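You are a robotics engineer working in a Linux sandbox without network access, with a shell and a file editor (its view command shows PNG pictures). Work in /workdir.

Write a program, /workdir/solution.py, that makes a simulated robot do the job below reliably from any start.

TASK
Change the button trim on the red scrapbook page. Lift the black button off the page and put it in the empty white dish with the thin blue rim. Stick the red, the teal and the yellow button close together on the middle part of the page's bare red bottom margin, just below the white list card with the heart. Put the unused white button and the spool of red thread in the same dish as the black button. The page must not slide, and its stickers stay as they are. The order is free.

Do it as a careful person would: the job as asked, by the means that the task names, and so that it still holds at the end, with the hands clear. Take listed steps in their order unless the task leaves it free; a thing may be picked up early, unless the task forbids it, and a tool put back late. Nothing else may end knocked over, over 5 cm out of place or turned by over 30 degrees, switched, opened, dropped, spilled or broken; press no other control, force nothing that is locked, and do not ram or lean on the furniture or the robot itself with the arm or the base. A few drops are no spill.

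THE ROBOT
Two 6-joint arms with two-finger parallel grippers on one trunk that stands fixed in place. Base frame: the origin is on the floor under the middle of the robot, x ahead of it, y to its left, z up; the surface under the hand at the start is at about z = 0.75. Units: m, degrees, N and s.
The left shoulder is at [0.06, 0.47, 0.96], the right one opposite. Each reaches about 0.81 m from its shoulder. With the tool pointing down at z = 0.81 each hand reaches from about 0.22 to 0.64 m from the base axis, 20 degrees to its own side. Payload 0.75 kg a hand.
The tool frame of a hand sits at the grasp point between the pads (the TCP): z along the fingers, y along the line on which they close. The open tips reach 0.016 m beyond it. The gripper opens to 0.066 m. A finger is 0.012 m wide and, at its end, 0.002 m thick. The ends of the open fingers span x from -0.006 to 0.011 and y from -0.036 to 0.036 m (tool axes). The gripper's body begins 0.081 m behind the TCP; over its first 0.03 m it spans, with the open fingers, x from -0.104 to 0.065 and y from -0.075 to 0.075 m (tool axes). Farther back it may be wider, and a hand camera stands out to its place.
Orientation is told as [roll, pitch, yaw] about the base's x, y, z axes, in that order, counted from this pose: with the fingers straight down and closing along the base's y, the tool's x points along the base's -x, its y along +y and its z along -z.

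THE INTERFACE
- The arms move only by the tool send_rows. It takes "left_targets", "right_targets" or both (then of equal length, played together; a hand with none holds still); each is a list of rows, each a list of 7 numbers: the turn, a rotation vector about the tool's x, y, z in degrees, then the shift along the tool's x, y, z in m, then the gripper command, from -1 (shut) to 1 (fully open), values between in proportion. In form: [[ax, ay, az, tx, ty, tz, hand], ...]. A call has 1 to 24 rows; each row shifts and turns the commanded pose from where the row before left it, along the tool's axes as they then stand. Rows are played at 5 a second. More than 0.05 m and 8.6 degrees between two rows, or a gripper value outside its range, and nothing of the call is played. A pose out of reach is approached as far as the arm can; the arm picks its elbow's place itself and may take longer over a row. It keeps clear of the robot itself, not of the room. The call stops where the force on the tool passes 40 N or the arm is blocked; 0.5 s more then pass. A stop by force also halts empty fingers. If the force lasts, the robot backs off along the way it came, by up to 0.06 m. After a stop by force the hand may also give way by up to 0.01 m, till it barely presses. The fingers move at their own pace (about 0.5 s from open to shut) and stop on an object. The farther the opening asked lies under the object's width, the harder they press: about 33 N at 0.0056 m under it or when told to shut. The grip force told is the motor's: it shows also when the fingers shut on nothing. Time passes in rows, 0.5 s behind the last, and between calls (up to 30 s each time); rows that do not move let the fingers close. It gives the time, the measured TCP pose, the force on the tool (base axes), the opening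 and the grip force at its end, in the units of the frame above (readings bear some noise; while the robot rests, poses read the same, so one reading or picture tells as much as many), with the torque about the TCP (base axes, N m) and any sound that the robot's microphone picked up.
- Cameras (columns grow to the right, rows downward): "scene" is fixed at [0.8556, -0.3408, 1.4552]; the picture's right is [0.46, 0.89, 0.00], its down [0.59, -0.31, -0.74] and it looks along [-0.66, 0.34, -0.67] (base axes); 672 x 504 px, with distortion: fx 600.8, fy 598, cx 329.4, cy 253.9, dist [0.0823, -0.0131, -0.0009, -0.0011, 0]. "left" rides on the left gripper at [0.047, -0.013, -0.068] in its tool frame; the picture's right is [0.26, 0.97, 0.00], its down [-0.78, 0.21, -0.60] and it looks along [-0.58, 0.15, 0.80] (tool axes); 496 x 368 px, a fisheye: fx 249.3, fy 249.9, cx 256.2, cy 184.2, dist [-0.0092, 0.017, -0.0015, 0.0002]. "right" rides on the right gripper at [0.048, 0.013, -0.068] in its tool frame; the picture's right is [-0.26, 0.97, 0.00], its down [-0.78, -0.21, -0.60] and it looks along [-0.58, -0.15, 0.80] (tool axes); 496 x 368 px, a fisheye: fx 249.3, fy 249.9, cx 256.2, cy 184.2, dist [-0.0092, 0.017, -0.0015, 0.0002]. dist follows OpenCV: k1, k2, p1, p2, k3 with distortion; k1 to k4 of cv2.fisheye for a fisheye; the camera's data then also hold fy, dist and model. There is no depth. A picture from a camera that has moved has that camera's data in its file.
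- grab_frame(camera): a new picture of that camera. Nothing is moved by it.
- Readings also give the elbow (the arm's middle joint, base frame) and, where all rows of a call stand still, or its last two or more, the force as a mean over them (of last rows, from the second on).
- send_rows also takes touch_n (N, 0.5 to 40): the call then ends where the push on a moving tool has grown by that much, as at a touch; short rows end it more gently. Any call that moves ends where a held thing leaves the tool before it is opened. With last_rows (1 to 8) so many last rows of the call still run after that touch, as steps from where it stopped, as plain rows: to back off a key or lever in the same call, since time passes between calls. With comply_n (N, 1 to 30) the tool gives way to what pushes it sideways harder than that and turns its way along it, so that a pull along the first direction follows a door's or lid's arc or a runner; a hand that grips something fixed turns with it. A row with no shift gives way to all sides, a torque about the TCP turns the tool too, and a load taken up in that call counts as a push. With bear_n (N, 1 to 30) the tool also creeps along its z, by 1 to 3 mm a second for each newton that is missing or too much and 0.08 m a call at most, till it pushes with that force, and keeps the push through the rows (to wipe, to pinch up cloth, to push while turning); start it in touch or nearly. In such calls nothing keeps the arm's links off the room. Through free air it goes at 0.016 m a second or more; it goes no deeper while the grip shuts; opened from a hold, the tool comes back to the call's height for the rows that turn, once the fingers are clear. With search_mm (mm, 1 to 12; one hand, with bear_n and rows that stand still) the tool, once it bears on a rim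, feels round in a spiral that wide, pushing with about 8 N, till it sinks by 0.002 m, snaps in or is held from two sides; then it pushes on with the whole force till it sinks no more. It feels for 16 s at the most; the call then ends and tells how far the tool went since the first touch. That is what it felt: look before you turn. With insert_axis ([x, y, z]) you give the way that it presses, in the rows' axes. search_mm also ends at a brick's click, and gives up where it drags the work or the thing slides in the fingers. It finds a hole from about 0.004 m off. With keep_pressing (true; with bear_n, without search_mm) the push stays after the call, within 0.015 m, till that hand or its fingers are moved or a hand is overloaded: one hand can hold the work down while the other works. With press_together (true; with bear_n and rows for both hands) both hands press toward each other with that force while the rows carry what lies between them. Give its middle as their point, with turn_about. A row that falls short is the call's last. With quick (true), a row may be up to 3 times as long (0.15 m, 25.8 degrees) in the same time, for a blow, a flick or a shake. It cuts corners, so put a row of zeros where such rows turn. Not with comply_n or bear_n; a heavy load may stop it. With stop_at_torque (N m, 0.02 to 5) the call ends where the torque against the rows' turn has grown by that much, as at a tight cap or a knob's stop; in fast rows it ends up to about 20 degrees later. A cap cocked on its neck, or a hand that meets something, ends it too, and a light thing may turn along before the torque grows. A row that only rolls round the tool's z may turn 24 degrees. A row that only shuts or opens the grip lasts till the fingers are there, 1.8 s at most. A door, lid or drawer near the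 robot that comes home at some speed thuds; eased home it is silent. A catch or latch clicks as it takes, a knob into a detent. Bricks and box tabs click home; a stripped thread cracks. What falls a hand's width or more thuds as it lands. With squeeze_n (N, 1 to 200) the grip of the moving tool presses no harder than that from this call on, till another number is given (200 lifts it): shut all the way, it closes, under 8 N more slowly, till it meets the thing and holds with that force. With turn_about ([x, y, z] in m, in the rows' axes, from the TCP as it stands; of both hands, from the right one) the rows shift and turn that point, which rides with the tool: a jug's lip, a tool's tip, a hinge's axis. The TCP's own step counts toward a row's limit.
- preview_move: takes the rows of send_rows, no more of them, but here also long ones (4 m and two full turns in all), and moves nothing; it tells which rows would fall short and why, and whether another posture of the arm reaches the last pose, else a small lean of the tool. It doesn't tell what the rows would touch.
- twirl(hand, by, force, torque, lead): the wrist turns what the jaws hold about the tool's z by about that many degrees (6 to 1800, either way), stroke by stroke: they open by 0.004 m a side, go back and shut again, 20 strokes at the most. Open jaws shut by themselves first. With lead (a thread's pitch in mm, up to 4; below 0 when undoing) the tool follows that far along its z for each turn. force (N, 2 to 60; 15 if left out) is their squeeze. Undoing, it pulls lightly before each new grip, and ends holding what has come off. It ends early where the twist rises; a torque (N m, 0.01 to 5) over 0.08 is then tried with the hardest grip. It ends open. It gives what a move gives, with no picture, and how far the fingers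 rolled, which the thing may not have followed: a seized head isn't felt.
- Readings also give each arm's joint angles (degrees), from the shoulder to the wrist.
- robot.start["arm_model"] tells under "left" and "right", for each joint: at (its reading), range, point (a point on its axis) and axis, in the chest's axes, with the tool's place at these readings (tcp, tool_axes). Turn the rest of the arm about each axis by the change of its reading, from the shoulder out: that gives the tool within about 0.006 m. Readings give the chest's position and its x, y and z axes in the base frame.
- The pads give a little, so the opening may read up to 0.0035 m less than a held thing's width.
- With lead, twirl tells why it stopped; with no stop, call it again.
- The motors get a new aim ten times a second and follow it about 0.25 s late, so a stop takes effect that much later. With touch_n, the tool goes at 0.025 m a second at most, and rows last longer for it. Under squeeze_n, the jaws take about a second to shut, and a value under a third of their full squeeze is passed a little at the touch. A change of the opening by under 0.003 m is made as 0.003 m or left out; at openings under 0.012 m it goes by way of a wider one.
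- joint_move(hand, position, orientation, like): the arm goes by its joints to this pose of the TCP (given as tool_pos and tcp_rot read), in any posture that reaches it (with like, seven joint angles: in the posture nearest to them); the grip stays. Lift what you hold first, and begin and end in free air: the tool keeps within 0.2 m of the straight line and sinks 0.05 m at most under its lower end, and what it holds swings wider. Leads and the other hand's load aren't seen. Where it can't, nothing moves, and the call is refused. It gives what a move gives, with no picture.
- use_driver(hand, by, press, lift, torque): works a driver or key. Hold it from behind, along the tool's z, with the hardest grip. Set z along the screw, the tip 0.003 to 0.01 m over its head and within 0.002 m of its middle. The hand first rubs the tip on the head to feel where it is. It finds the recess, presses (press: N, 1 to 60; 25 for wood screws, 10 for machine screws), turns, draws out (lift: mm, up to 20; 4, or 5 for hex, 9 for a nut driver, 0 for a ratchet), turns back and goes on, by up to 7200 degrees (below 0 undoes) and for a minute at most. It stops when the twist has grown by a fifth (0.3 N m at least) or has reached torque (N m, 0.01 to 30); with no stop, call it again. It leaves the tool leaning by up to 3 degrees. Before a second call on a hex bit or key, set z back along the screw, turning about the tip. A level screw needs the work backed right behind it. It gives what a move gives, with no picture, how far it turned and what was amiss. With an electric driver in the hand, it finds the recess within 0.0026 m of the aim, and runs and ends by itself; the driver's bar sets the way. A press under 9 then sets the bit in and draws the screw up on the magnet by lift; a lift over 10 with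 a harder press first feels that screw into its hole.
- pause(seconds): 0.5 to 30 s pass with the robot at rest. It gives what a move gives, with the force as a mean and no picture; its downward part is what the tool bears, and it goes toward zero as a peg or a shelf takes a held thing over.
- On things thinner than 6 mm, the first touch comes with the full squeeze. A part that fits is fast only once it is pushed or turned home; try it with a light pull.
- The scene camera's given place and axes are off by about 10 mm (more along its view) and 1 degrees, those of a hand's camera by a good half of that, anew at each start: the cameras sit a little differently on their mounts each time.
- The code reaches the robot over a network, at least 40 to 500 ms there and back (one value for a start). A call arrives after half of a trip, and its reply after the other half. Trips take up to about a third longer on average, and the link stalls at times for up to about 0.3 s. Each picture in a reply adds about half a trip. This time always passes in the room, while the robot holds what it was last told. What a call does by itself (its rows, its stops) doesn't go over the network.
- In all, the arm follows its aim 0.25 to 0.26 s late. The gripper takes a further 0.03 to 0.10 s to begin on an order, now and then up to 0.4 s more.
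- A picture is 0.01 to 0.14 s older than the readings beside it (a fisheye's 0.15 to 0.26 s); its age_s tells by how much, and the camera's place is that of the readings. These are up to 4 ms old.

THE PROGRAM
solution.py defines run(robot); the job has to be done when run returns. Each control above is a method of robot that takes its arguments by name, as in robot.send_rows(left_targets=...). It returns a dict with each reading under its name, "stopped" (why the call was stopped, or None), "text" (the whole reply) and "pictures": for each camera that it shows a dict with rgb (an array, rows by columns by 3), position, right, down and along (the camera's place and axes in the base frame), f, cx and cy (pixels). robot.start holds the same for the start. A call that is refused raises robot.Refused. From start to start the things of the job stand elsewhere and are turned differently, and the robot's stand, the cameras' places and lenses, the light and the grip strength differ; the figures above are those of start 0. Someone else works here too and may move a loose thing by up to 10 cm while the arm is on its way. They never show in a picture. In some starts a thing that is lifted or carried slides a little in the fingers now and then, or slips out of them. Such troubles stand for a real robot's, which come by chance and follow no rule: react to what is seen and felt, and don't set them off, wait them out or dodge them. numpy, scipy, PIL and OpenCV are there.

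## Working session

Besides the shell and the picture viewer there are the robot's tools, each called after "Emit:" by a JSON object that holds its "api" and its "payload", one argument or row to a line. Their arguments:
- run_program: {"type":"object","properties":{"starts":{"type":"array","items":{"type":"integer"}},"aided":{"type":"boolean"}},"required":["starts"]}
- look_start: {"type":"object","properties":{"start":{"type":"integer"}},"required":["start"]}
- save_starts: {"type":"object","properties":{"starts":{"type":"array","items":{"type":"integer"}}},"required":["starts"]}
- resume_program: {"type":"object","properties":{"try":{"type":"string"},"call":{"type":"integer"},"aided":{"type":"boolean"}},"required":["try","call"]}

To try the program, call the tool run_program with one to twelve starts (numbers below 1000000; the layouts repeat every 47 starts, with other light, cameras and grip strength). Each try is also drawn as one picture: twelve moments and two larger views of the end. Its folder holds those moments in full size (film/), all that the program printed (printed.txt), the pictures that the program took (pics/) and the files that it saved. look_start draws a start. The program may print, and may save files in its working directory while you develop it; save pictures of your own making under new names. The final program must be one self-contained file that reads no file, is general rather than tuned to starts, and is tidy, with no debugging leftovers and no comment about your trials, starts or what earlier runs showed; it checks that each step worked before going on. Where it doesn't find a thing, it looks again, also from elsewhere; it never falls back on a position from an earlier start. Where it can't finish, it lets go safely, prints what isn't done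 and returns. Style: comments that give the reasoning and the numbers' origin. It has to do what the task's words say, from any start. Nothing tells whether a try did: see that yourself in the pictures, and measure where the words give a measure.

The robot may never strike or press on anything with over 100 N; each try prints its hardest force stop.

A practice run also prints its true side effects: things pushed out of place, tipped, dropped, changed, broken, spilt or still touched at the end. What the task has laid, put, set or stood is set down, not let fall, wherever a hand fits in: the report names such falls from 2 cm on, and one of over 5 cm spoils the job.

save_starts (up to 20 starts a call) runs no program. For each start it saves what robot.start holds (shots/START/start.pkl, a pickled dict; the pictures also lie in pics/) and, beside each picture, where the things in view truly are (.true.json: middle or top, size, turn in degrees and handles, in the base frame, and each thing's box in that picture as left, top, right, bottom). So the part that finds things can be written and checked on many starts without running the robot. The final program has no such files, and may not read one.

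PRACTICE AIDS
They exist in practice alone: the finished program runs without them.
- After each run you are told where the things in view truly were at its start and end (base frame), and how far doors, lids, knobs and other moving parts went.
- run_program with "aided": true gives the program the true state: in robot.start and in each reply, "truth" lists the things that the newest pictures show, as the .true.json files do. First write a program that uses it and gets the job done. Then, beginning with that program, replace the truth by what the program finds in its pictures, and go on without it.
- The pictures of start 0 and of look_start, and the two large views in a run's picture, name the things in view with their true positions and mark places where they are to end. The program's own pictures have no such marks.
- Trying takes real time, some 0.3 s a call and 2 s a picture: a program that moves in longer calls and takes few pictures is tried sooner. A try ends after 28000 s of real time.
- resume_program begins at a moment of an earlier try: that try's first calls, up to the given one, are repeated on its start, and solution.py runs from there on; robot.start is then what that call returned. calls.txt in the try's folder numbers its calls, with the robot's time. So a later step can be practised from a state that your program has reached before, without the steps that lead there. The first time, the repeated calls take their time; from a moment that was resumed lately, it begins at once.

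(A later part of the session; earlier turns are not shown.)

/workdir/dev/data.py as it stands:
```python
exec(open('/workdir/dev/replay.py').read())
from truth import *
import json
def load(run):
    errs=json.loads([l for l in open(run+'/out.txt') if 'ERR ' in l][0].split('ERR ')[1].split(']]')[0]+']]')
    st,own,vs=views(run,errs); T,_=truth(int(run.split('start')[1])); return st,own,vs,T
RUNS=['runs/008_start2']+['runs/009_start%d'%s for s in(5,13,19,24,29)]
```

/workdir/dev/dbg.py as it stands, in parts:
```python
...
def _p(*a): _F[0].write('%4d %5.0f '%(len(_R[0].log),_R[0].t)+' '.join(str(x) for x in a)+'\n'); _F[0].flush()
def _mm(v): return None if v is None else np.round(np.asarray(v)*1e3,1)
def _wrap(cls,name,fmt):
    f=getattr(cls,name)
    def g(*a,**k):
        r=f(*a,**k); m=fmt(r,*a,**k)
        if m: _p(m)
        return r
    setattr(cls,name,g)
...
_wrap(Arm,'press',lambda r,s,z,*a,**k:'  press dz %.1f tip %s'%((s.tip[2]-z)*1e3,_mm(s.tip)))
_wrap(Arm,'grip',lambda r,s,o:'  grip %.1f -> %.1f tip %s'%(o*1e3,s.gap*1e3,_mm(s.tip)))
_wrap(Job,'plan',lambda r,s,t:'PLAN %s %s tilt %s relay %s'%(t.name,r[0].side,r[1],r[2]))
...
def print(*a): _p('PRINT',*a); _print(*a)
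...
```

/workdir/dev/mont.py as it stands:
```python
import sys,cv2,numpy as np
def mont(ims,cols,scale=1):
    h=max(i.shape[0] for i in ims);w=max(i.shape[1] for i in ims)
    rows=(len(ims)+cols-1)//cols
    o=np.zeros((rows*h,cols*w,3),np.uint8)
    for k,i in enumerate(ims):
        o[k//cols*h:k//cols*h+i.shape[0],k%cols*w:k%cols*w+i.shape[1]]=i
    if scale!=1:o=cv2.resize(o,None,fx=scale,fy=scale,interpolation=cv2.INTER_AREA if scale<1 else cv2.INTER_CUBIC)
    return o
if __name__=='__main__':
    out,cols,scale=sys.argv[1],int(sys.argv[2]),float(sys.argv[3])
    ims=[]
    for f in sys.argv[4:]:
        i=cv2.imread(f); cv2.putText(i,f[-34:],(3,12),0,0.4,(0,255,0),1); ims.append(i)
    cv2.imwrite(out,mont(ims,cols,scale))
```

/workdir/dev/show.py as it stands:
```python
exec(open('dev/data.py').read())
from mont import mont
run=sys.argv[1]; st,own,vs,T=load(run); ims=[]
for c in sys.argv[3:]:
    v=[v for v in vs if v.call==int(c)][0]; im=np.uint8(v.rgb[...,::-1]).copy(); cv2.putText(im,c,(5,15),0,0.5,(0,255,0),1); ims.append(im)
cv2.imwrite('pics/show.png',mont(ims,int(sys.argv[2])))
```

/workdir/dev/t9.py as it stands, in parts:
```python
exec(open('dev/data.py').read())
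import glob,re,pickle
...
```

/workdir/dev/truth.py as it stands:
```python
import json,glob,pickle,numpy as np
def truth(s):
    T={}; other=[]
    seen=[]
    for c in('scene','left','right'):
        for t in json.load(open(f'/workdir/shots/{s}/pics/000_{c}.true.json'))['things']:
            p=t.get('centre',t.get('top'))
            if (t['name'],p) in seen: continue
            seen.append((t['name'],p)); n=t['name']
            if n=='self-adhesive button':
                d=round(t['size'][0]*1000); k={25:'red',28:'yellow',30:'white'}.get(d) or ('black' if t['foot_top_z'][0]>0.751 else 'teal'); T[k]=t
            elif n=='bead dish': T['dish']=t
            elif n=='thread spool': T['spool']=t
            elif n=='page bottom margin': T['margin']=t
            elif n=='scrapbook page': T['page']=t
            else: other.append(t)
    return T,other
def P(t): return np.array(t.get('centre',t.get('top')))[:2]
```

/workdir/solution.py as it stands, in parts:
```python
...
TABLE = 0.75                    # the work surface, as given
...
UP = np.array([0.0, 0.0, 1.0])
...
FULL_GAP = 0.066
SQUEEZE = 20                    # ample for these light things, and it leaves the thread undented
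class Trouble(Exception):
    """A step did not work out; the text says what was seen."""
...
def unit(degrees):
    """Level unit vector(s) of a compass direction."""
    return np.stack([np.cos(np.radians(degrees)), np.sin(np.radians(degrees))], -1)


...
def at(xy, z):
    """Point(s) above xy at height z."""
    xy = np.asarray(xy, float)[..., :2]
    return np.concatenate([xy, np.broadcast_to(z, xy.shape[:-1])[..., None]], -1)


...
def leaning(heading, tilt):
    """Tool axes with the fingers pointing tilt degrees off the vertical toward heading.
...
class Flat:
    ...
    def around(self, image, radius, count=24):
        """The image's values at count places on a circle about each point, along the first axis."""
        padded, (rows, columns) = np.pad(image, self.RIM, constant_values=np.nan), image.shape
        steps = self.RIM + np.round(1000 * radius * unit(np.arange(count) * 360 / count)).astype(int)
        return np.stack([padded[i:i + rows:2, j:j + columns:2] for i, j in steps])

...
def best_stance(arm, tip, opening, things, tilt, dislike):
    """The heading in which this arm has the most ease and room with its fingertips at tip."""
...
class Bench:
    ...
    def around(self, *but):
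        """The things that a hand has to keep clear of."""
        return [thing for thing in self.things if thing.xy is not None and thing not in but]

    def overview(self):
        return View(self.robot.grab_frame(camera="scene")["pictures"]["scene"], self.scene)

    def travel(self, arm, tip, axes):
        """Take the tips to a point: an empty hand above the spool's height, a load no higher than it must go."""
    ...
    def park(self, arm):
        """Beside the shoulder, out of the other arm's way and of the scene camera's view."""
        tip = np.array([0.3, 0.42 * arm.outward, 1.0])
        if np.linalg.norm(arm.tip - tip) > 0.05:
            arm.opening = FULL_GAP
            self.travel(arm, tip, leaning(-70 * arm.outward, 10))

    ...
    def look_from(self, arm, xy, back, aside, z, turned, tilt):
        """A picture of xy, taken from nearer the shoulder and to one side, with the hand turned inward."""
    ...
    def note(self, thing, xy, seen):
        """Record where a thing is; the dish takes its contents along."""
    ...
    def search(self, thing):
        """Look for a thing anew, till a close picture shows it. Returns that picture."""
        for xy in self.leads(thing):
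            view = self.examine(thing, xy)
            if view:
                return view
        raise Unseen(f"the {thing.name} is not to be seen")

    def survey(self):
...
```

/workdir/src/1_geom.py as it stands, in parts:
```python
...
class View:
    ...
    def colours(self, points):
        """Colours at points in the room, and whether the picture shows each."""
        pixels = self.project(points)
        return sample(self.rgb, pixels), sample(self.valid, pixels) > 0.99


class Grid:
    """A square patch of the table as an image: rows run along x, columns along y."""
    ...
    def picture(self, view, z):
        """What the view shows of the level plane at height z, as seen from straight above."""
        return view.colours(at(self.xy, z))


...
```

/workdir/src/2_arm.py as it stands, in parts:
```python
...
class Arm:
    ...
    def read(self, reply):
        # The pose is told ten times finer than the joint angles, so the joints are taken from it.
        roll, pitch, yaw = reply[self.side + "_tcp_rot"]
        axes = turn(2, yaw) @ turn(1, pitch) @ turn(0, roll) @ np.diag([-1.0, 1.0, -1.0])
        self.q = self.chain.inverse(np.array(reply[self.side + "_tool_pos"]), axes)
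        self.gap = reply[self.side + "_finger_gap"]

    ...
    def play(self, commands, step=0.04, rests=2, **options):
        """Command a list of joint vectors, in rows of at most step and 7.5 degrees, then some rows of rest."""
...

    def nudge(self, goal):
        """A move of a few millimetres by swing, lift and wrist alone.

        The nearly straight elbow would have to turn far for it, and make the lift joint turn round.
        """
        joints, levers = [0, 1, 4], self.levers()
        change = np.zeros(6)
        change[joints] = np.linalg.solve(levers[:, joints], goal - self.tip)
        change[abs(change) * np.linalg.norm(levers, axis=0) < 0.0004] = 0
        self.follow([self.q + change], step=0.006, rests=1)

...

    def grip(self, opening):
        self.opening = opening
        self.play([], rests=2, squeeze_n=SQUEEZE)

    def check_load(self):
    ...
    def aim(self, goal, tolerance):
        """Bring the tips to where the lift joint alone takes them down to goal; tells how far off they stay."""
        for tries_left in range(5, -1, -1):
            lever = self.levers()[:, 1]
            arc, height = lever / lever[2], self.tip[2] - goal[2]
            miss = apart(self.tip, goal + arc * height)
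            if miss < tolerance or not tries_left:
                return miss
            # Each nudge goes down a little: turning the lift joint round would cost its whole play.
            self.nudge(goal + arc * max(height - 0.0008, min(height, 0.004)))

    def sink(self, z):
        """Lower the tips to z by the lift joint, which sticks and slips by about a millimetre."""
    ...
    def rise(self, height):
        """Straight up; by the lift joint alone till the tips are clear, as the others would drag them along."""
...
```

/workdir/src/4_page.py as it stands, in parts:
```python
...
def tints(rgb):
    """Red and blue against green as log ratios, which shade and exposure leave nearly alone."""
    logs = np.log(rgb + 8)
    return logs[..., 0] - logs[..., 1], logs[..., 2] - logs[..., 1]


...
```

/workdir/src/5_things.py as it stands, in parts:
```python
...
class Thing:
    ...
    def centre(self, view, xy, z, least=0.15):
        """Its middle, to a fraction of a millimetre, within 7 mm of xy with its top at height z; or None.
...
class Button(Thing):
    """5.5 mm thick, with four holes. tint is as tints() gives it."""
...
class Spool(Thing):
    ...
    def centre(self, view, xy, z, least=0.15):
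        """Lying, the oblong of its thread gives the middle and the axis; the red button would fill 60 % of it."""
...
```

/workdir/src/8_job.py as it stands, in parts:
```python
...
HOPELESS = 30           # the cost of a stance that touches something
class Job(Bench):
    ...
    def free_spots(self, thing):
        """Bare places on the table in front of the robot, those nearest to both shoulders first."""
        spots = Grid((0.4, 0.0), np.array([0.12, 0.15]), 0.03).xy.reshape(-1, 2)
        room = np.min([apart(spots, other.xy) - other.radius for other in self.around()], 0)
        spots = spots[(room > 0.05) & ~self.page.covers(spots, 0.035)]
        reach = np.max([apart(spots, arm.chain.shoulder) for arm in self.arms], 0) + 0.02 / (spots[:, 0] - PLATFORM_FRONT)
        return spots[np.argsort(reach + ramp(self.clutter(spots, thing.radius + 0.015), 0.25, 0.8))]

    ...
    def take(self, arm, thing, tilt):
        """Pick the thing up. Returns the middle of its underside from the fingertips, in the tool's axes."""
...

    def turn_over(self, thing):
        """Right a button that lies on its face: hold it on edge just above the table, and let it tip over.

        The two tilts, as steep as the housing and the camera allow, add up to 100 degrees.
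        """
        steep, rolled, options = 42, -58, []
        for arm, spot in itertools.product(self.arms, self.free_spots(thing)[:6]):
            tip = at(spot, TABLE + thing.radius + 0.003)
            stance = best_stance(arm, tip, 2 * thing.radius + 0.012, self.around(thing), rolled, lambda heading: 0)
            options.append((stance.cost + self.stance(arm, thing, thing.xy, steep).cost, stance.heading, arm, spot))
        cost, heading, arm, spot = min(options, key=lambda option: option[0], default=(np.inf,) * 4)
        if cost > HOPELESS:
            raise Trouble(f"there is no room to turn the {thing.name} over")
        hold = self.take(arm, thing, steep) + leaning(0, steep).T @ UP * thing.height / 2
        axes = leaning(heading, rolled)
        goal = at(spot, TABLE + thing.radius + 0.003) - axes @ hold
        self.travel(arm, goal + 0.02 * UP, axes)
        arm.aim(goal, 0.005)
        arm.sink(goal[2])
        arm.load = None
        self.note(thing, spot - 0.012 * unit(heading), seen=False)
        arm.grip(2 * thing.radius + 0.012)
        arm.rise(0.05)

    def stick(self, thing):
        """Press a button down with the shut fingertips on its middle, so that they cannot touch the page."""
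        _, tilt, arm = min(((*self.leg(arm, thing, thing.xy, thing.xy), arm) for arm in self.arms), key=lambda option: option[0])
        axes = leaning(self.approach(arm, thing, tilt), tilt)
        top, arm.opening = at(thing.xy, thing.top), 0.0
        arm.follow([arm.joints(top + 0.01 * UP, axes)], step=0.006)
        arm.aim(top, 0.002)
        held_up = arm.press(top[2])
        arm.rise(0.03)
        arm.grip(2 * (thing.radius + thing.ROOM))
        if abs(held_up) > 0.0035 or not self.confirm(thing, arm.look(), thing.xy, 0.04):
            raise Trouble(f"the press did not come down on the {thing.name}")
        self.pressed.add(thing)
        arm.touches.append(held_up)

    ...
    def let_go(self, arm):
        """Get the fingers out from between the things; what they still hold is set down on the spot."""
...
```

View /workdir/pics/show.png

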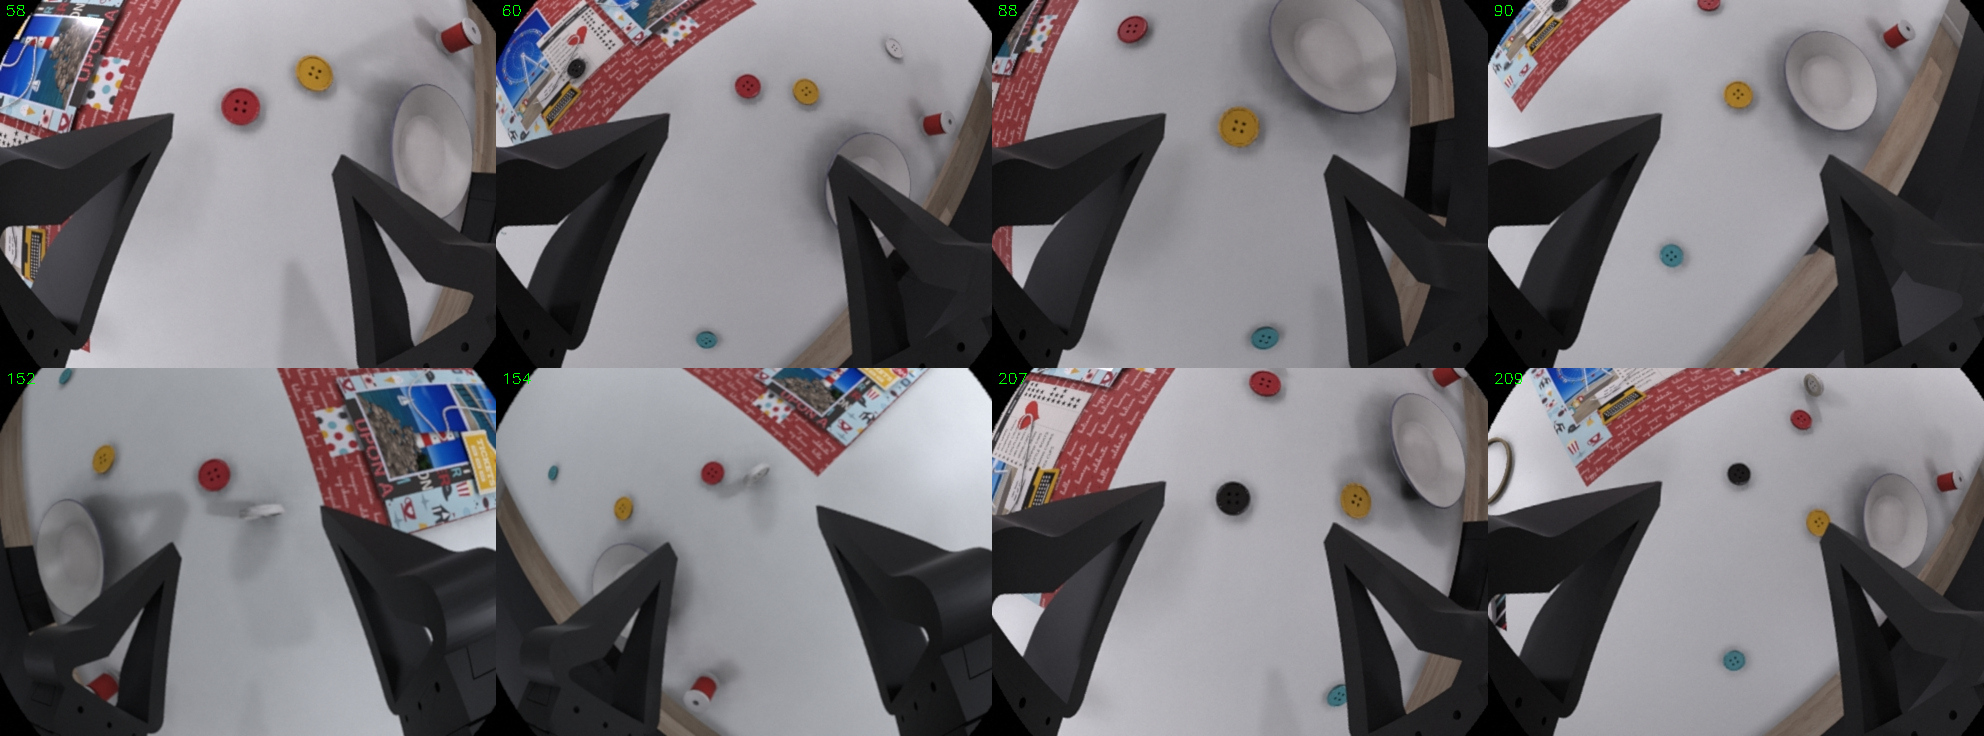

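```bash
cd /workdir; python3 - <<'E'
import re
p='src/2_arm.py'; s=open(p).read()
old=s[s.index('    def nudge(self, goal):'):s.index('        change = np.zeros(6)\n')]
new='''    def nudge(self, goal):
        """A move of a few millimetres by swing, lift and one more joint, which sets the reach.

        That is the wrist: a nearly straight elbow would have to turn far, and make the lift joint turn round.
        But with the forearm rolled by a quarter turn the wrist has next to no say in the reach.
        """
        levers = self.levers()
        reach = abs((self.tip - self.chain.shoulder) @ levers)
        joints = [0, 1, 4 if reach[4] > reach[2] / 4 else 2]
'''
s=s.replace(old,new)
s=s.replace('''    def grip(self, opening):
        self.opening = opening
        self.play([], rests=2, squeeze_n=SQUEEZE)
''','''    def grip(self, opening, squeeze=SQUEEZE):
        self.opening = opening
        self.play([], rests=2, squeeze_n=squeeze)
''')
s=s.replace('''            if miss < tolerance or not tries_left:
                return miss
''','''            if miss > 0.03:     # friction and sag account for a centimetre at the most
                raise Trouble(f"the {self.side} hand is not where it was sent")
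            if miss < tolerance or not tries_left:
                return miss
''')
open(p,'w').write(s)
p='src/8_job.py'; s=open(p).read()
old=s[s.index('    def turn_over(self, thing):'):s.index('    def stick(self, thing):')]
new='''    def turn_over(self, thing):
        """Right a button that lies on its face.

        Taken at a steep tilt, it stands on edge once the hand is rolled over; the tilts are the steepest that
        the housing and the camera allow. Held lightly and drawn back along the table, it then pivots between
        the pads till it leans far enough to tip the right way.
        """
        steep, rolled, options = 42, -52, []
        for arm, spot in itertools.product(self.arms, self.free_spots(thing)[:6]):
            stance = best_stance(arm, at(spot, TABLE + 0.007), 2 * thing.radius + 0.012, self.around(thing), rolled, lambda heading: 0)
            options.append((stance.cost + self.stance(arm, thing, thing.xy, steep).cost, stance.heading, arm, spot))
        cost, heading, arm, spot = min(options, key=lambda option: option[0], default=(np.inf,) * 4)
        if cost > HOPELESS:
            raise Trouble(f"there is no room to turn the {thing.name} over")
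        hold = self.take(arm, thing, steep) + leaning(0, steep).T @ UP * thing.height / 2
        axes = leaning(heading, rolled)
        goal = at(spot + 0.01 * unit(heading), TABLE + thing.radius) - axes @ hold
        self.travel(arm, goal + 0.02 * UP, axes)
        arm.aim(goal, 0.005)
        arm.sink(goal[2])
        arm.grip(0.0, squeeze=4)
        arm.load = None
        self.note(thing, spot, seen=False)
        arm.nudge(goal - at(0.018 * unit(heading), thing.radius / 2))
        arm.grip(2 * thing.radius + 0.012)
        arm.rise(0.05)

'''
s=s.replace(old,new); open(p,'w').write(s)
E
cat > dev/exp7.py <<'E'
def run(robot):
    j=Job(robot); j.survey()
    _wrap(Arm,'nudge',lambda r,s,g:'    nudge %s left %s'%(_mm(g),_mm(g-s.tip)))
    for t in (j.red,j.teal,j.yellow,j.white,j.black):
        for i in range(3):
            try:
                if not t.seen: j.search(t)
                j.turn_over(t); break
            except Trouble as e: print(e); j.let_go(j.active); t.seen=False
        a=j.active; a.opening=FULL_GAP; _p('FLIPPED',t.name,t.xy,a.q)
        for st in((0,0,TABLE+0.07,40),(0.05,0,TABLE+0.13,10)): j.look_from(a,t.xy,*st,34); _p('SHOT')
    for a in j.arms: j.park(a)
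    j.overview()
E
cat src/*.py dev/exp7.py dev/dbg.py > solution.py
```

```text
(no output)
```

Emit:
{"api": "run_program", "payload": {
  "starts": [15]
}}

```text
start 15: the program crashed; ended at 159 s after 77 calls; force stops 0; side effects: button red tipped; button red is still touched; picture: runs/025_start15/film.png
truly, at the start (base frame, m): self-adhesive button middle [0.621, 0.075, 0.754], turned -70.0 degrees; bead dish middle [0.314, -0.033, 0.762], turned 153.0 degrees; self-adhesive button middle [0.243, 0.189, 0.753], turned 150.0 degrees; page bottom margin top [0.568, 0.054, 0.75], turned -95.0 degrees; self-adhesive button middle [0.329, 0.199, 0.753], turned -14.0 degrees; self-adhesive button middle [0.424, -0.062, 0.753], turned -10.0 degrees; self-adhesive button middle [0.382, -0.207, 0.753], turned -2.0 degrees; thread spool middle [0.283, -0.163, 0.771], turned 134.0 degrees
truly, at the end (base frame, m): self-adhesive button middle [0.621, 0.075, 0.754], turned -70.0 degrees; bead dish middle [0.313, -0.096, 0.762], turned 153.0 degrees; self-adhesive button middle [0.465, -0.015, 0.762], turned 8.0 degrees; page bottom margin top [0.568, 0.054, 0.75], turned -95.0 degrees; self-adhesive button middle [0.329, 0.199, 0.753], turned -14.0 degrees; self-adhesive button middle [0.424, -0.062, 0.753], turned -10.0 degrees; self-adhesive button middle [0.382, -0.207, 0.753], turned -2.0 degrees; thread spool middle [0.283, -0.163, 0.771], turned 134.0 degrees; short piece of twine middle [0.641, 0.087, 0.753]; heart sticker middle [0.653, 0.05, 0.752], turned -90.0 degrees; long piece of twine middle [0.678, -0.031, 0.755]; scrapbook page middle [0.696, 0.03, 0.752], turned -95.0 degrees; ticket booth sticker middle [0.683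, -0.081, 0.756], turned -90.0 degrees; film strip paper middle [0.593, 0.339, 0.75], its own corners [[0.566, 0.348, 0.75], [0.577, 0.316, 0.75], [0.62, 0.331, 0.75], [0.61, 0.363, 0.75]], 100% lying open; black paper offcut middle [0.566, 0.386, 0.75], its own corners [[0.525, 0.392, 0.75], [0.558, 0.351, 0.75], [0.604, 0.375, 0.75], [0.576, 0.427, 0.75]], 100% lying open; card strip middle [0.58, -0.565, 0.75], turned -93.0 degrees
the red button is not held: the fingers are 0 mm apart
Traceback (most recent call last):
  File "solution.py", line 1569, in run
    try: _run(rec)
         ~~~~^^^^^
  File "solution.py", line 1523, in run
    j.turn_over(t); break
    ~~~~~~~~~~~^^^
  File "solution.py", line 1425, in turn_over
    arm.grip(0.0, squeeze=4)
    ~~~~~~~~^^^^^^^^^^^^^^^^
  File "solution.py", line 1548, in g
    r=f(*a,**k); m=fmt(r,*a,**k)
                   ~~~^^^^^^^^^^
TypeError: <lambda>() got an unexpected keyword argument 'squeeze'
```

```bash
cd /workdir; sed -i "s/_wrap(Arm,'grip',lambda r,s,o:/_wrap(Arm,'grip',lambda r,s,o,**k:/" dev/dbg.py; grep -v locate runs/025_start15/out.txt | head -30; cat src/*.py dev/exp7.py dev/dbg.py > solution.py
```

```text
  28    52 ERR [[1.697, 0.391, 0.429, -2.626, 2.047, -0.253, -2.568, 0.256, 0.593, -0.54, 0.083, -0.097], [0.638, 0.166, 0.271, 0.017, -1.169, 3.966, 10.248, 7.418, -4.82, -0.012, -0.49, 0.404], [-9.487, 2.762, -7.764, 0.406, -0.255, 0.311]] links [9, 10, 0]
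  28    52   page 0.89 [694.7  38.3] 265.8
  30    81   centre red button d[0.9 0.5] 0.87
  32    83   centre red button d[ 0.3 -0.1] 0.83
  33    84     nudge [244.3 187.5 763.7] left [ 1.5 -0.5  0.4]
  34    85     nudge [243.6 188.  762.4] left [-0.4  0.6 -0.3]
  34    85   aim miss 0.5 h 10.2 q [-34.  54. 125. -79.  39. -27.]
  37    89   sink 0.3 tip [241.2 191.6 752.8]
  38    89   centre red button d[-0.1  0.1] 0.84
  42    94   centre red button d[ 0.3 -0.3] 0.85
  43    96     nudge [245.9 186.5 766.4] left [ 1.3 -0.9  1.9]
  43    96   aim miss 0.3 h 12.0 q [-34.  54. 125. -80.  39. -27.]
  46   100   sink -0.2 tip [237.1 191.8 752.3]
  47   100   centre red button d[ 0.3 -0.3] 0.87
  48   102   grip 0.0 -> 23.8 tip [237.9 191.2 752.5]
  50   104 TOOK red button hold [-1.6 -0.1  1.9]
  51   110    STOP stopped in row 23 (left hand): the held thing left the tool; the commanded pose is now the measured one
  51   110 PRINT the red button is not held: the fingers are 0 mm apart
  55   118   centre red button d[ 0.5 -0.1] 0.89
  57   121   centre red button d[0.5 0.5] 0.90
  59   123   centre red button d[0.3 0.1] 0.87
  60   125     nudge [360.9  74.2 764.1] left [-1.8  0.6 -4.6]
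  60   125   aim miss 0.8 h 16.2 q [-41.  43.  96. -72.  32. -59.]
  65   135   sink 0.3 tip [357.7  76.5 752.8]
  66   135   centre red button d[ 0.3 -1.3] 0.84
  67   136   grip 0.0 -> 23.8 tip [358.   76.5 752.8]
  69   139 TOOK red button hold [-1.3  0.   2.5]
  72   148     nudge [464.9 -13.3 781.8] left [-1.9 -0.7  0.3]
  72   148   aim miss 2.2 h 18.4 q [-41.  29.  69. -75.  31. 108.]
  76   158   sink -0.3 tip [462.8 -10.9 763. ]
```

Emit:
{"api": "run_program", "payload": {
  "starts": [15]
}}

```text
start 15: the program ran to its end; ended at 455 s after 241 calls; force stops 0; side effects: button red tipped; button teal tipped; picture: runs/026_start15/film.png
truly, at the start (base frame, m): self-adhesive button middle [0.621, 0.075, 0.754], turned -70.0 degrees; bead dish middle [0.314, -0.033, 0.762], turned 153.0 degrees; self-adhesive button middle [0.243, 0.189, 0.753], turned 150.0 degrees; page bottom margin top [0.568, 0.054, 0.75], turned -95.0 degrees; self-adhesive button middle [0.329, 0.199, 0.753], turned -14.0 degrees; self-adhesive button middle [0.424, -0.062, 0.753], turned -10.0 degrees; self-adhesive button middle [0.382, -0.207, 0.753], turned -2.0 degrees; thread spool middle [0.283, -0.163, 0.771], turned 134.0 degrees
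truly, at the end (base frame, m): self-adhesive button middle [0.373, 0.103, 0.752], turned -19.0 degrees; bead dish middle [0.314, -0.033, 0.762], turned 153.0 degrees; self-adhesive button middle [0.404, 0.034, 0.753], turned 17.0 degrees; page bottom margin top [0.568, 0.055, 0.75], turned -95.0 degrees; self-adhesive button middle [0.49, -0.027, 0.753], turned -162.0 degrees; self-adhesive button middle [0.461, 0.062, 0.753], turned 157.0 degrees; self-adhesive button middle [0.371, -0.126, 0.753], turned 167.0 degrees; thread spool middle [0.283, -0.163, 0.771], turned 134.0 degrees; black paper offcut middle [0.566, 0.386, 0.75], its own corners [[0.525, 0.392, 0.75], [0.558, 0.351, 0.75], [0.604, 0.375, 0.75], [0.576, 0.427, 0.75]], 100% lying open; white tape roll middle [0.595, 0.418, 0.757], turned -90.0 degrees; film strip paper middle [0.593, 0.339, 0.75], its own corners [[0.566, 0.348, 0.75], [0.577, 0.316, 0.75], [0.62, 0.331, 0.75], [0.61, 0.363, 0.75]], 100% lying open; sheet of clear wrapping film middle [0.617, 0.405, 0.751], its own corners [[0.568, 0.483, 0.75], [0.549, 0.344, 0.75], [0.666, 0.325, 0.752], [0.684, 0.47, 0.753]], 100% lying open; backing card middle [0.619, 0.402, 0.752], its own corners [[0.572, 0.473, 0.751], [0.558, 0.345, 0.751], [0.664, 0.33, 0.753], [0.681, 0.46, 0.754]], 100% lying open; card strip middle [0.58, -0.565, 0.75], turned -93.0 degrees
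the yellow button has been moved
the white button is not where it seemed to be
```

```bash
cd /workdir; grep -v -e locate -e centre runs/026_start15/out.txt | grep -A14 TOOK | cut -c1-120; python3 dev/show.py runs/026_start15 4 $(grep SHOT runs/026_start15/out.txt | awk '{print $1}')
```

```text
  41    94 TOOK red button hold [-0.2 -0.1  3. ]
  44   103     nudge [404.3  16.5 779.9] left [0.3 0.5 1.9]
  44   103   aim miss 0.9 h 13.7 q [-44.  38.  87. -88.  27. 126.]
  51   114   sink -0.1 tip [401.5  17.8 764.3]
  52   115   grip 0.0 -> 24.4 tip [401.   18.  764.2]
  53   116     nudge [399.8  37.7 758.1] left [-1.8  1.  -0.7]
  54   118   grip 37.0 -> 37.4 tip [401.9  38.3 758.8]
  56   121 FLIPPED red button [0.4  0.03] [-42.31  44.62  91.07 -77.23  27.92 113.99]
  59   129 SHOT
  61   132 SHOT
  66   142     nudge [331.1 198.2 764.1] left [-1.  -0.4  1.7]
  67   143     nudge [329.9 198.9 761.6] left [-0.1  0.3 -0.7]
  67   143   aim miss 0.3 h 9.8 q [-28.  52. 121. -88.  34. -33.]
  70   147   sink -0.9 tip [323.4 202.4 751.6]
  72   148   grip 0.0 -> 21.7 tip [323.1 202.3 751.5]
  74   151 TOOK teal button hold [ 0.1 -0.   2.1]
  77   162     nudge [494.3 -43.8 778.5] left [-0.6  0.6 -0.1]
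  77   162   aim miss 0.9 h 15.6 q [-42.  22.  54. -64.  32.  95.]
  81   168   sink 1.1 tip [493.  -43.4 764.2]
  82   169   grip 0.0 -> 22.2 tip [492.9 -42.9 763.5]
  83   171     nudge [489.5 -23.2 757.3] left [-0.  -0.7 -1.7]
  84   172   grip 35.0 -> 34.2 tip [487.7 -23.2 759.5]
  88   177 FLIPPED teal button [ 0.49 -0.03] [-39.18  25.61  55.24 -60.27  41.06  89.02]
  91   185 SHOT
  93   188 SHOT
  95   193 PRINT the yellow button has been moved
 105   213     nudge [442.1   0.4 764.4] left [1.2 0.6 1.1]
 106   214     nudge [441.7  -0.  762.5] left [-0.4 -0.6 -0.5]
 106   214   aim miss 0.6 h 10.5 q [41. 31. 70. 60. 33. 84.]
 110   219   sink -1.4 tip [438.7  -3.1 751.1]
--
 115   224 TOOK yellow button hold [-0.7 -0.   1.3]
 118   232     nudge [465.2  75.3 787. ] left [-1.7  0.7 -0.4]
 118   232   aim miss 1.9 h 23.0 q [ 44.  23.  54.  69.  33. -97.]
 121   239   sink -0.5 tip [463.4  71.9 763.9]
 122   240   grip 0.0 -> 27.3 tip [463.5  72.3 764.2]
 123   243     nudge [459.4  53.3 757.5] left [ 0.1 -1.4 -6.3]
 124   244   grip 40.0 -> 40.4 tip [458.5  53.8 760.1]
 127   248 FLIPPED yellow button [0.46 0.06] [ 40.68  25.92  55.08  63.04  42.91 -89.93]
 130   256 SHOT
 132   260 SHOT
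 135   270 PRINT the white button is not where it seemed to be
 179   337     nudge [ 388.4 -201.2  767.6] left [-0.6  0.4 -0.4]
 179   337   aim miss 0.6 h 15.5 q [ 22.  51. 114.  90.  35.  37.]
 183   343   sink -1.0 tip [ 382.9 -206.   751.5]
 185   344   grip 0.0 -> 28.8 tip [ 383.6 -205.8  751.8]
 187   347 TOOK white button hold [-0.4  0.   2. ]
 190   356     nudge [ 377.6 -105.   786.6] left [ 1.1 -1.  -1.6]
 190   356   aim miss 1.6 h 22.1 q [  32.   46.  107.  103.   41. -148.]
 192   360   sink -0.6 tip [ 370.6 -107.3  765.6]
 193   361   grip 0.0 -> 29.3 tip [ 369.4 -107.1  765.7]
 194   363     nudge [ 369.4 -127.1  758.6] left [-0.3 -1.5 -0.1]
 195   364   grip 42.0 -> 42.4 tip [ 368.7 -125.9  758.7]
 197   367 FLIPPED white button [ 0.37 -0.12] [  30.36   52.39  110.38   93.53   39.8  -137.11]
 200   376 SHOT
 202   379 SHOT
 210   403     nudge [621.3  80.6 765.8] left [-0.5  0.6 -1.5]
 210   403   aim miss 0.4 h 12.3 q [-44.  18.  44.  45.  33. 116.]
 215   409   sink -0.1 tip [619.5  83.5 754.9]
 217   410   grip 0.0 -> 21.9 tip [619.6  82.5 754.7]
 220   414 TOOK black button hold [-2.6 -0.   1.9]
 222   420     nudge [377.6  75.2 785.1] left [ 3.7 -2.   2.6]
 222   420   aim miss 3.4 h 21.7 q [-38.  43. 102. -98.  37. 142.]
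 229   431   sink 2.5 tip [371.3  78.8 763.4]
 230   432   grip 0.0 -> 22.5 tip [371.1  79.1 762.9]
 231   434     nudge [369.5  98.3 755.1] left [-1.9  3.9 -8.7]
 232   436   grip 35.0 -> 35.4 tip [371.8  94.8 763.9]
 234   439 FLIPPED black button [0.37 0.09] [-36.09  50.07 105.4  -89.59  35.38 129.74]
 237   447 SHOT
 239   450 SHOT
 241   454 END cpu 44
```

View /workdir/pics/show.png

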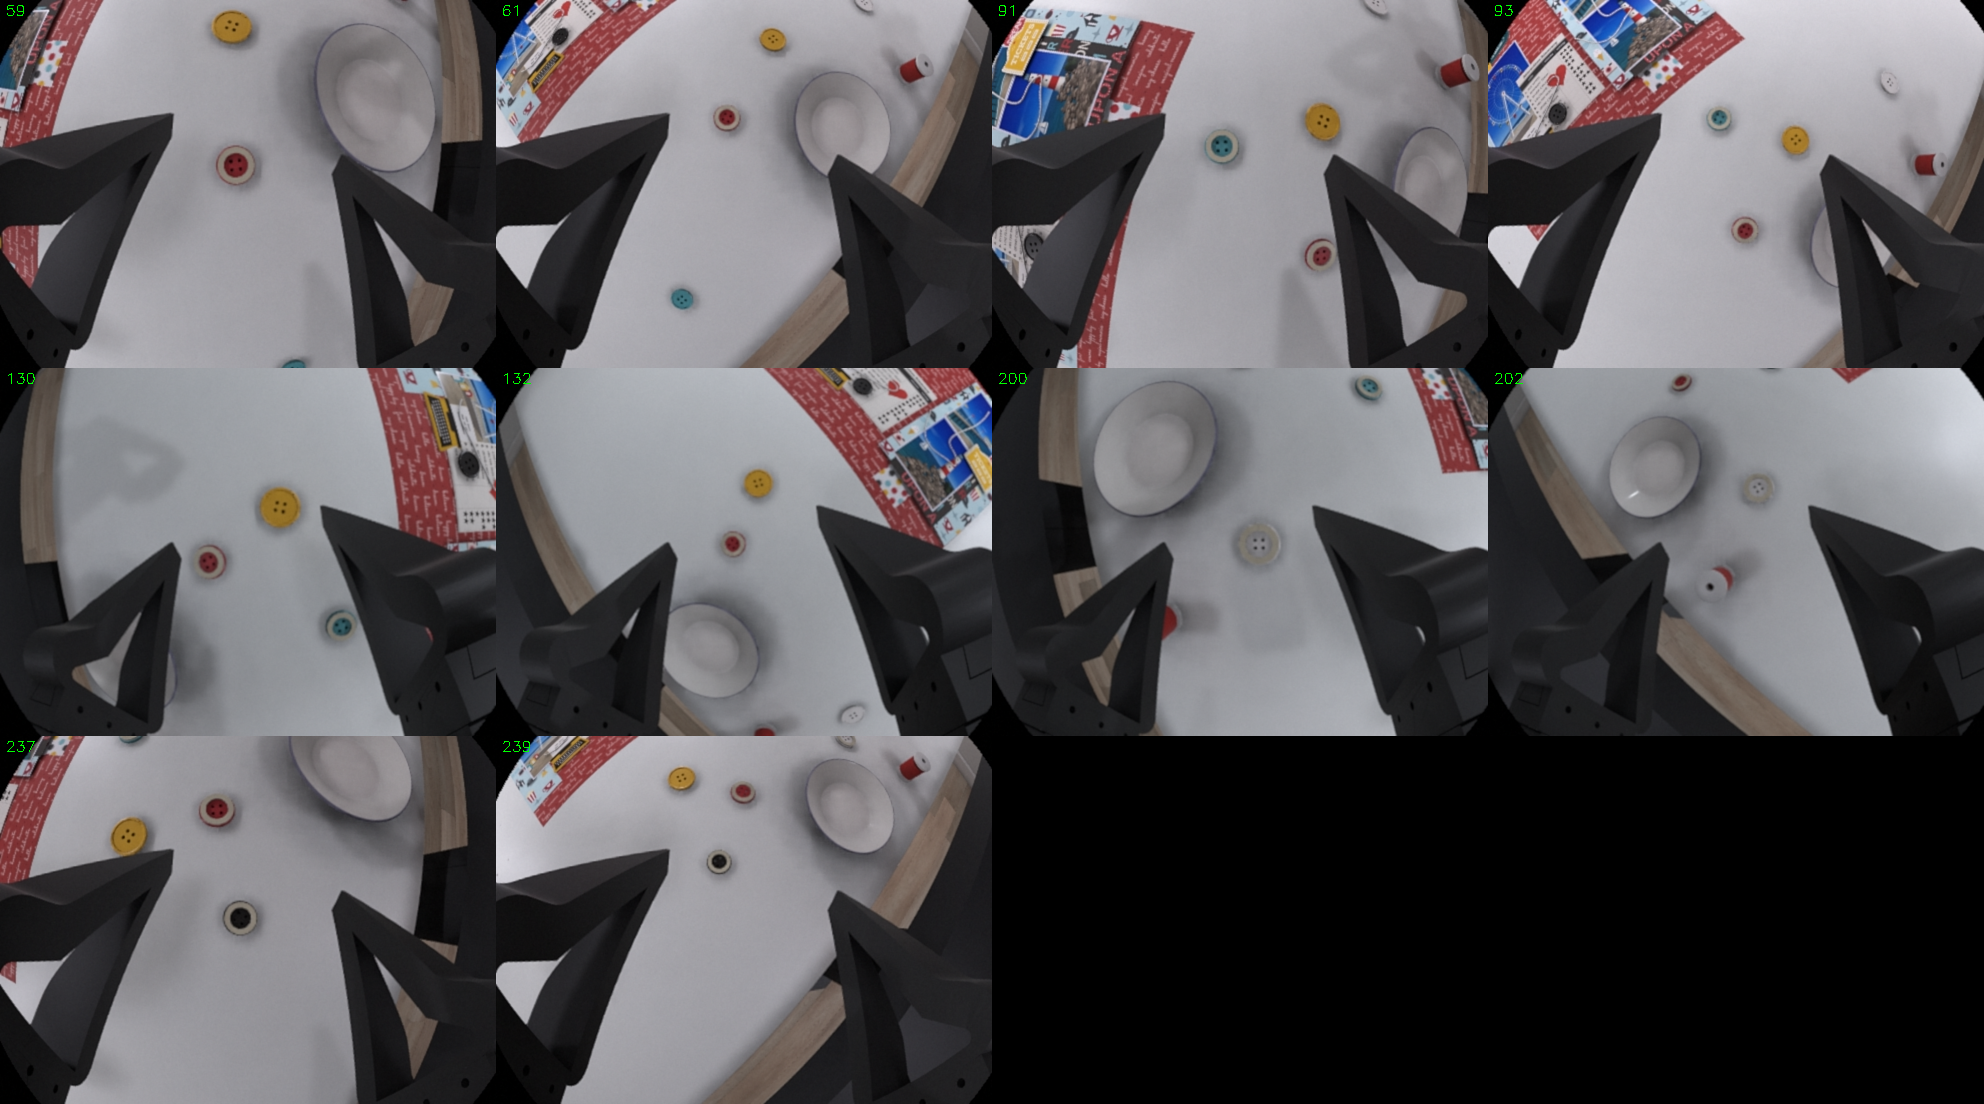

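```bash
cd /workdir; cat dev/replay.py; cat > dev/t6.py <<'E'
exec(open('dev/data.py').read())
from mont import mont
st,own,vs,T=load('runs/026_start15'); ims=[]
for name,xy,calls in (('red',(0.404,0.034),(59,61,130,132,237,241)),('teal',(0.49,-0.027),(91,93,130,200,241,241)),('white',(0.371,-0.126),(200,202,239,241,241,241)),('black',(0.373,0.103),(237,239,241,241,241,241))):
    for c in calls:
        v=[v for v in vs if v.call==c][0]
        g=Grid(np.array(xy),0.025,0.00025); rgb,ok=g.picture(v,0.7555); ims.append(np.uint8(rgb[...,::-1]))
        b=Button('b',0.025,(0,0)); m=np.array(xy)
        m2=b.centre(v,m,0.7555,0.0); s=b.last
        m=m if m2 is None else m2
        out=[]
        for r in (0.001,0.003,0.005,0.006,0.007,0.008,0.009,0.010,0.011,0.012,0.013,0.014,0.018):
            col,_=v.colours(at(m+r*unit(np.arange(24)*15)[None],0.7555)); a,bb=tints(col[0]); l=np.log((col[0].max(-1)+8)/np.percentile(v.rgb.max(-1),90))
            out.append('%d:%.2f,%.2f,%.1f'%(r*1000,np.median(a),np.median(bb),np.median(l)))
        if c!=241 or calls.index(c)==len(ims)%6-1: print(name,c,'%.2f'%s,' '.join(out))
cv2.imwrite('pics/show.png',mont(ims,6))
E
python3 dev/t6.py
```

```text
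import sys,pickle,re; sys.path.insert(0,'dev')
import glob
exec(''.join(open(f).read()+'\n' for f in sorted(glob.glob('src/*.py'))))
np.set_printoptions(precision=2,suppress=True,linewidth=200)
def views(run,errs=None):
    st,log=pickle.load(open(run+'/log.pkl','rb'))
    class R: start=st
    own={h:Arm(R,h) for h in('left','right')}; own['scene']=SceneCamera(st['pictures']['scene']); out=[]
    if errs is not None:
        for o,e in zip(own.values(),errs): o.errors=np.array(e)
    for i,(n,k,rep) in enumerate(log):
        if 'left_tool_pos' in rep: own['left'].read(rep); own['right'].read(rep)
        if n=='grab_frame':
            c=k['camera']; a=own[c]; v=View(rep['pictures'][c],a,*(() if c=='scene' else (a.q.copy(),a.gap))); v.name=c; v.call=i+1; out.append(v)
    return st,own,out
red 59 0.46 1:1.04,0.12,-0.3 3:1.01,0.12,-0.5 5:1.00,0.11,-0.5 6:0.98,0.09,-0.6 7:0.62,-0.02,-0.5 8:0.17,-0.06,-0.2 9:0.07,-0.08,-0.2 10:0.07,-0.08,-0.2 11:0.12,-0.06,-0.2 12:0.16,-0.00,-0.3 13:0.06,0.03,-0.2 14:0.02,0.04,-0.2 18:0.01,0.03,-0.1
red 61 0.53 1:1.00,0.12,-0.4 3:1.01,0.12,-0.5 5:0.99,0.09,-0.6 6:0.81,0.04,-0.5 7:0.41,-0.03,-0.4 8:0.17,-0.06,-0.2 9:0.09,-0.07,-0.1 10:0.08,-0.07,-0.2 11:0.12,-0.04,-0.2 12:0.11,-0.01,-0.3 13:0.06,0.02,-0.2 14:0.03,0.03,-0.1 18:0.01,0.03,-0.1
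red 130 0.63 1:0.81,0.10,-0.4 3:0.81,0.11,-0.5 5:0.77,0.09,-0.6 6:0.69,0.06,-0.5 7:0.38,-0.02,-0.4 8:0.14,-0.06,-0.3 9:0.05,-0.07,-0.2 10:0.05,-0.07,-0.2 11:0.09,-0.05,-0.3 12:0.10,-0.00,-0.3 13:0.03,0.03,-0.3 14:-0.00,0.03,-0.2 18:-0.01,0.03,-0.1
red 132 0.61 1:0.94,0.11,-0.5 3:0.98,0.12,-0.6 5:0.91,0.09,-0.6 6:0.70,0.03,-0.5 7:0.39,-0.03,-0.4 8:0.18,-0.06,-0.3 9:0.09,-0.06,-0.2 10:0.07,-0.06,-0.3 11:0.09,-0.04,-0.3 12:0.08,-0.01,-0.3 13:0.04,0.02,-0.3 14:0.01,0.03,-0.2 18:-0.01,0.03,-0.1
red 237 0.43 1:1.03,0.12,-0.3 3:1.02,0.12,-0.5 5:1.01,0.10,-0.6 6:0.93,0.07,-0.5 7:0.51,-0.04,-0.4 8:0.14,-0.06,-0.2 9:0.07,-0.07,-0.1 10:0.07,-0.07,-0.1 11:0.13,-0.05,-0.2 12:0.13,0.00,-0.3 13:0.07,0.03,-0.2 14:0.03,0.03,-0.2 18:0.01,0.03,-0.0
teal 91 0.59 1:-0.52,0.08,-0.4 3:-0.51,0.08,-0.5 5:-0.49,0.08,-0.6 6:-0.35,0.04,-0.5 7:-0.08,-0.03,-0.4 8:0.03,-0.07,-0.2 9:0.04,-0.07,-0.2 10:0.00,-0.04,-0.2 11:-0.03,0.01,-0.3 12:-0.02,0.03,-0.2 13:0.00,0.03,-0.2 14:0.00,0.03,-0.1 18:0.01,0.03,-0.0
teal 93 0.59 1:-0.48,0.08,-0.4 3:-0.49,0.08,-0.6 5:-0.41,0.06,-0.6 6:-0.23,0.02,-0.6 7:-0.07,-0.03,-0.4 8:0.01,-0.06,-0.2 9:0.03,-0.06,-0.2 10:0.00,-0.04,-0.3 11:-0.02,-0.00,-0.3 12:-0.02,0.02,-0.2 13:-0.00,0.03,-0.2 14:0.00,0.03,-0.1 18:0.01,0.03,-0.1
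teal 130 0.61 1:-0.53,0.08,-0.4 3:-0.52,0.08,-0.6 5:-0.46,0.07,-0.7 6:-0.30,0.03,-0.6 7:-0.09,-0.03,-0.5 8:0.00,-0.07,-0.3 9:0.01,-0.07,-0.3 10:-0.00,-0.05,-0.3 11:-0.04,0.00,-0.3 12:-0.04,0.03,-0.3 13:-0.03,0.03,-0.3 14:-0.02,0.03,-0.3 18:-0.02,0.03,-0.1
teal 200 0.68 1:-0.41,0.07,-0.2 3:-0.43,0.08,-0.4 5:-0.36,0.06,-0.5 6:-0.23,0.03,-0.4 7:-0.09,-0.02,-0.3 8:-0.01,-0.05,-0.3 9:0.00,-0.05,-0.3 10:-0.03,-0.03,-0.3 11:-0.06,0.01,-0.3 12:-0.05,0.03,-0.1 13:-0.03,0.03,-0.1 14:-0.02,0.03,-0.1 18:-0.02,0.03,0.0
teal 241 0.51 1:-0.45,0.07,-0.5 3:-0.46,0.05,-0.6 5:-0.33,0.02,-0.6 6:-0.20,-0.00,-0.5 7:-0.10,-0.03,-0.4 8:-0.05,-0.03,-0.3 9:-0.04,-0.03,-0.4 10:-0.02,-0.03,-0.4 11:-0.03,-0.01,-0.4 12:-0.03,0.01,-0.3 13:-0.02,0.02,-0.2 14:-0.01,0.02,-0.2 18:-0.00,0.02,-0.2
white 200 0.89 1:0.01,0.03,-0.2 3:0.01,0.03,-0.3 5:0.01,0.03,-0.3 6:0.01,0.03,-0.3 7:0.01,0.03,-0.3 8:0.01,0.02,-0.3 9:0.02,-0.02,-0.3 10:0.03,-0.06,-0.3 11:0.03,-0.08,-0.3 12:0.03,-0.07,-0.3 13:0.03,-0.05,-0.2 14:0.01,-0.01,-0.3 18:-0.01,0.03,-0.2
white 202 0.82 1:0.01,0.03,-0.2 3:0.01,0.02,-0.3 5:0.01,0.03,-0.3 6:0.01,0.03,-0.2 7:0.01,0.02,-0.2 8:0.02,0.01,-0.2 9:0.02,-0.02,-0.3 10:0.03,-0.05,-0.3 11:0.04,-0.07,-0.3 12:0.03,-0.07,-0.3 13:0.03,-0.05,-0.3 14:0.01,-0.01,-0.3 18:-0.01,0.03,-0.2
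white 239 0.11 1:0.04,0.03,-0.2 3:0.04,0.03,-0.3 5:0.04,0.00,-0.3 6:0.04,0.00,-0.3 7:0.04,0.00,-0.3 8:0.04,0.00,-0.3 9:0.04,0.00,-0.2 10:0.03,0.00,-0.2 11:0.03,0.00,-0.2 12:0.02,0.00,-0.3 13:0.02,0.00,-0.3 14:0.01,0.00,-0.4 18:0.01,0.00,-0.5
white 241 0.53 1:0.03,0.02,-0.3 3:0.03,0.02,-0.4 5:0.03,0.01,-0.3 6:0.03,0.01,-0.3 7:0.04,-0.00,-0.3 8:0.04,-0.01,-0.3 9:0.04,-0.03,-0.4 10:0.04,-0.04,-0.4 11:0.04,-0.04,-0.4 12:0.04,-0.04,-0.5 13:0.04,-0.03,-0.4 14:0.03,-0.02,-0.4 18:0.01,0.02,-0.3
black 237 0.27 1:0.06,-0.07,-0.1 3:0.06,-0.06,-0.6 5:0.05,0.01,-0.3 6:0.04,0.01,-0.2 7:0.03,0.02,-0.2 8:0.03,0.02,-0.1 9:0.01,0.03,-0.1 10:0.01,0.03,-0.1 11:0.01,0.03,-0.1 12:0.01,0.03,-0.1 13:0.01,0.03,-0.0 14:0.01,0.03,-0.0 18:0.01,0.03,-0.0
black 239 0.11 1:0.05,-0.07,-0.3 3:0.05,-0.05,-0.2 5:0.04,0.00,-0.2 6:0.04,0.01,-0.2 7:0.03,0.02,-0.2 8:0.03,0.03,-0.2 9:0.02,0.03,-0.1 10:0.02,0.03,-0.1 11:0.01,0.03,-0.1 12:0.01,0.03,-0.1 13:0.01,0.03,-0.0 14:0.01,0.03,-0.0 18:0.01,0.03,-0.0
black 241 0.24 1:0.03,-0.03,-1.4 3:0.03,-0.03,-1.0 5:0.03,-0.03,-0.7 6:0.02,-0.02,-0.5 7:0.02,-0.01,-0.5 8:0.02,-0.01,-0.4 9:0.02,-0.01,-0.4 10:0.02,-0.00,-0.3 11:0.01,0.00,-0.2 12:0.01,0.01,-0.2 13:0.01,0.02,-0.2 14:0.01,0.02,-0.2 18:0.00,0.02,-0.2
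```

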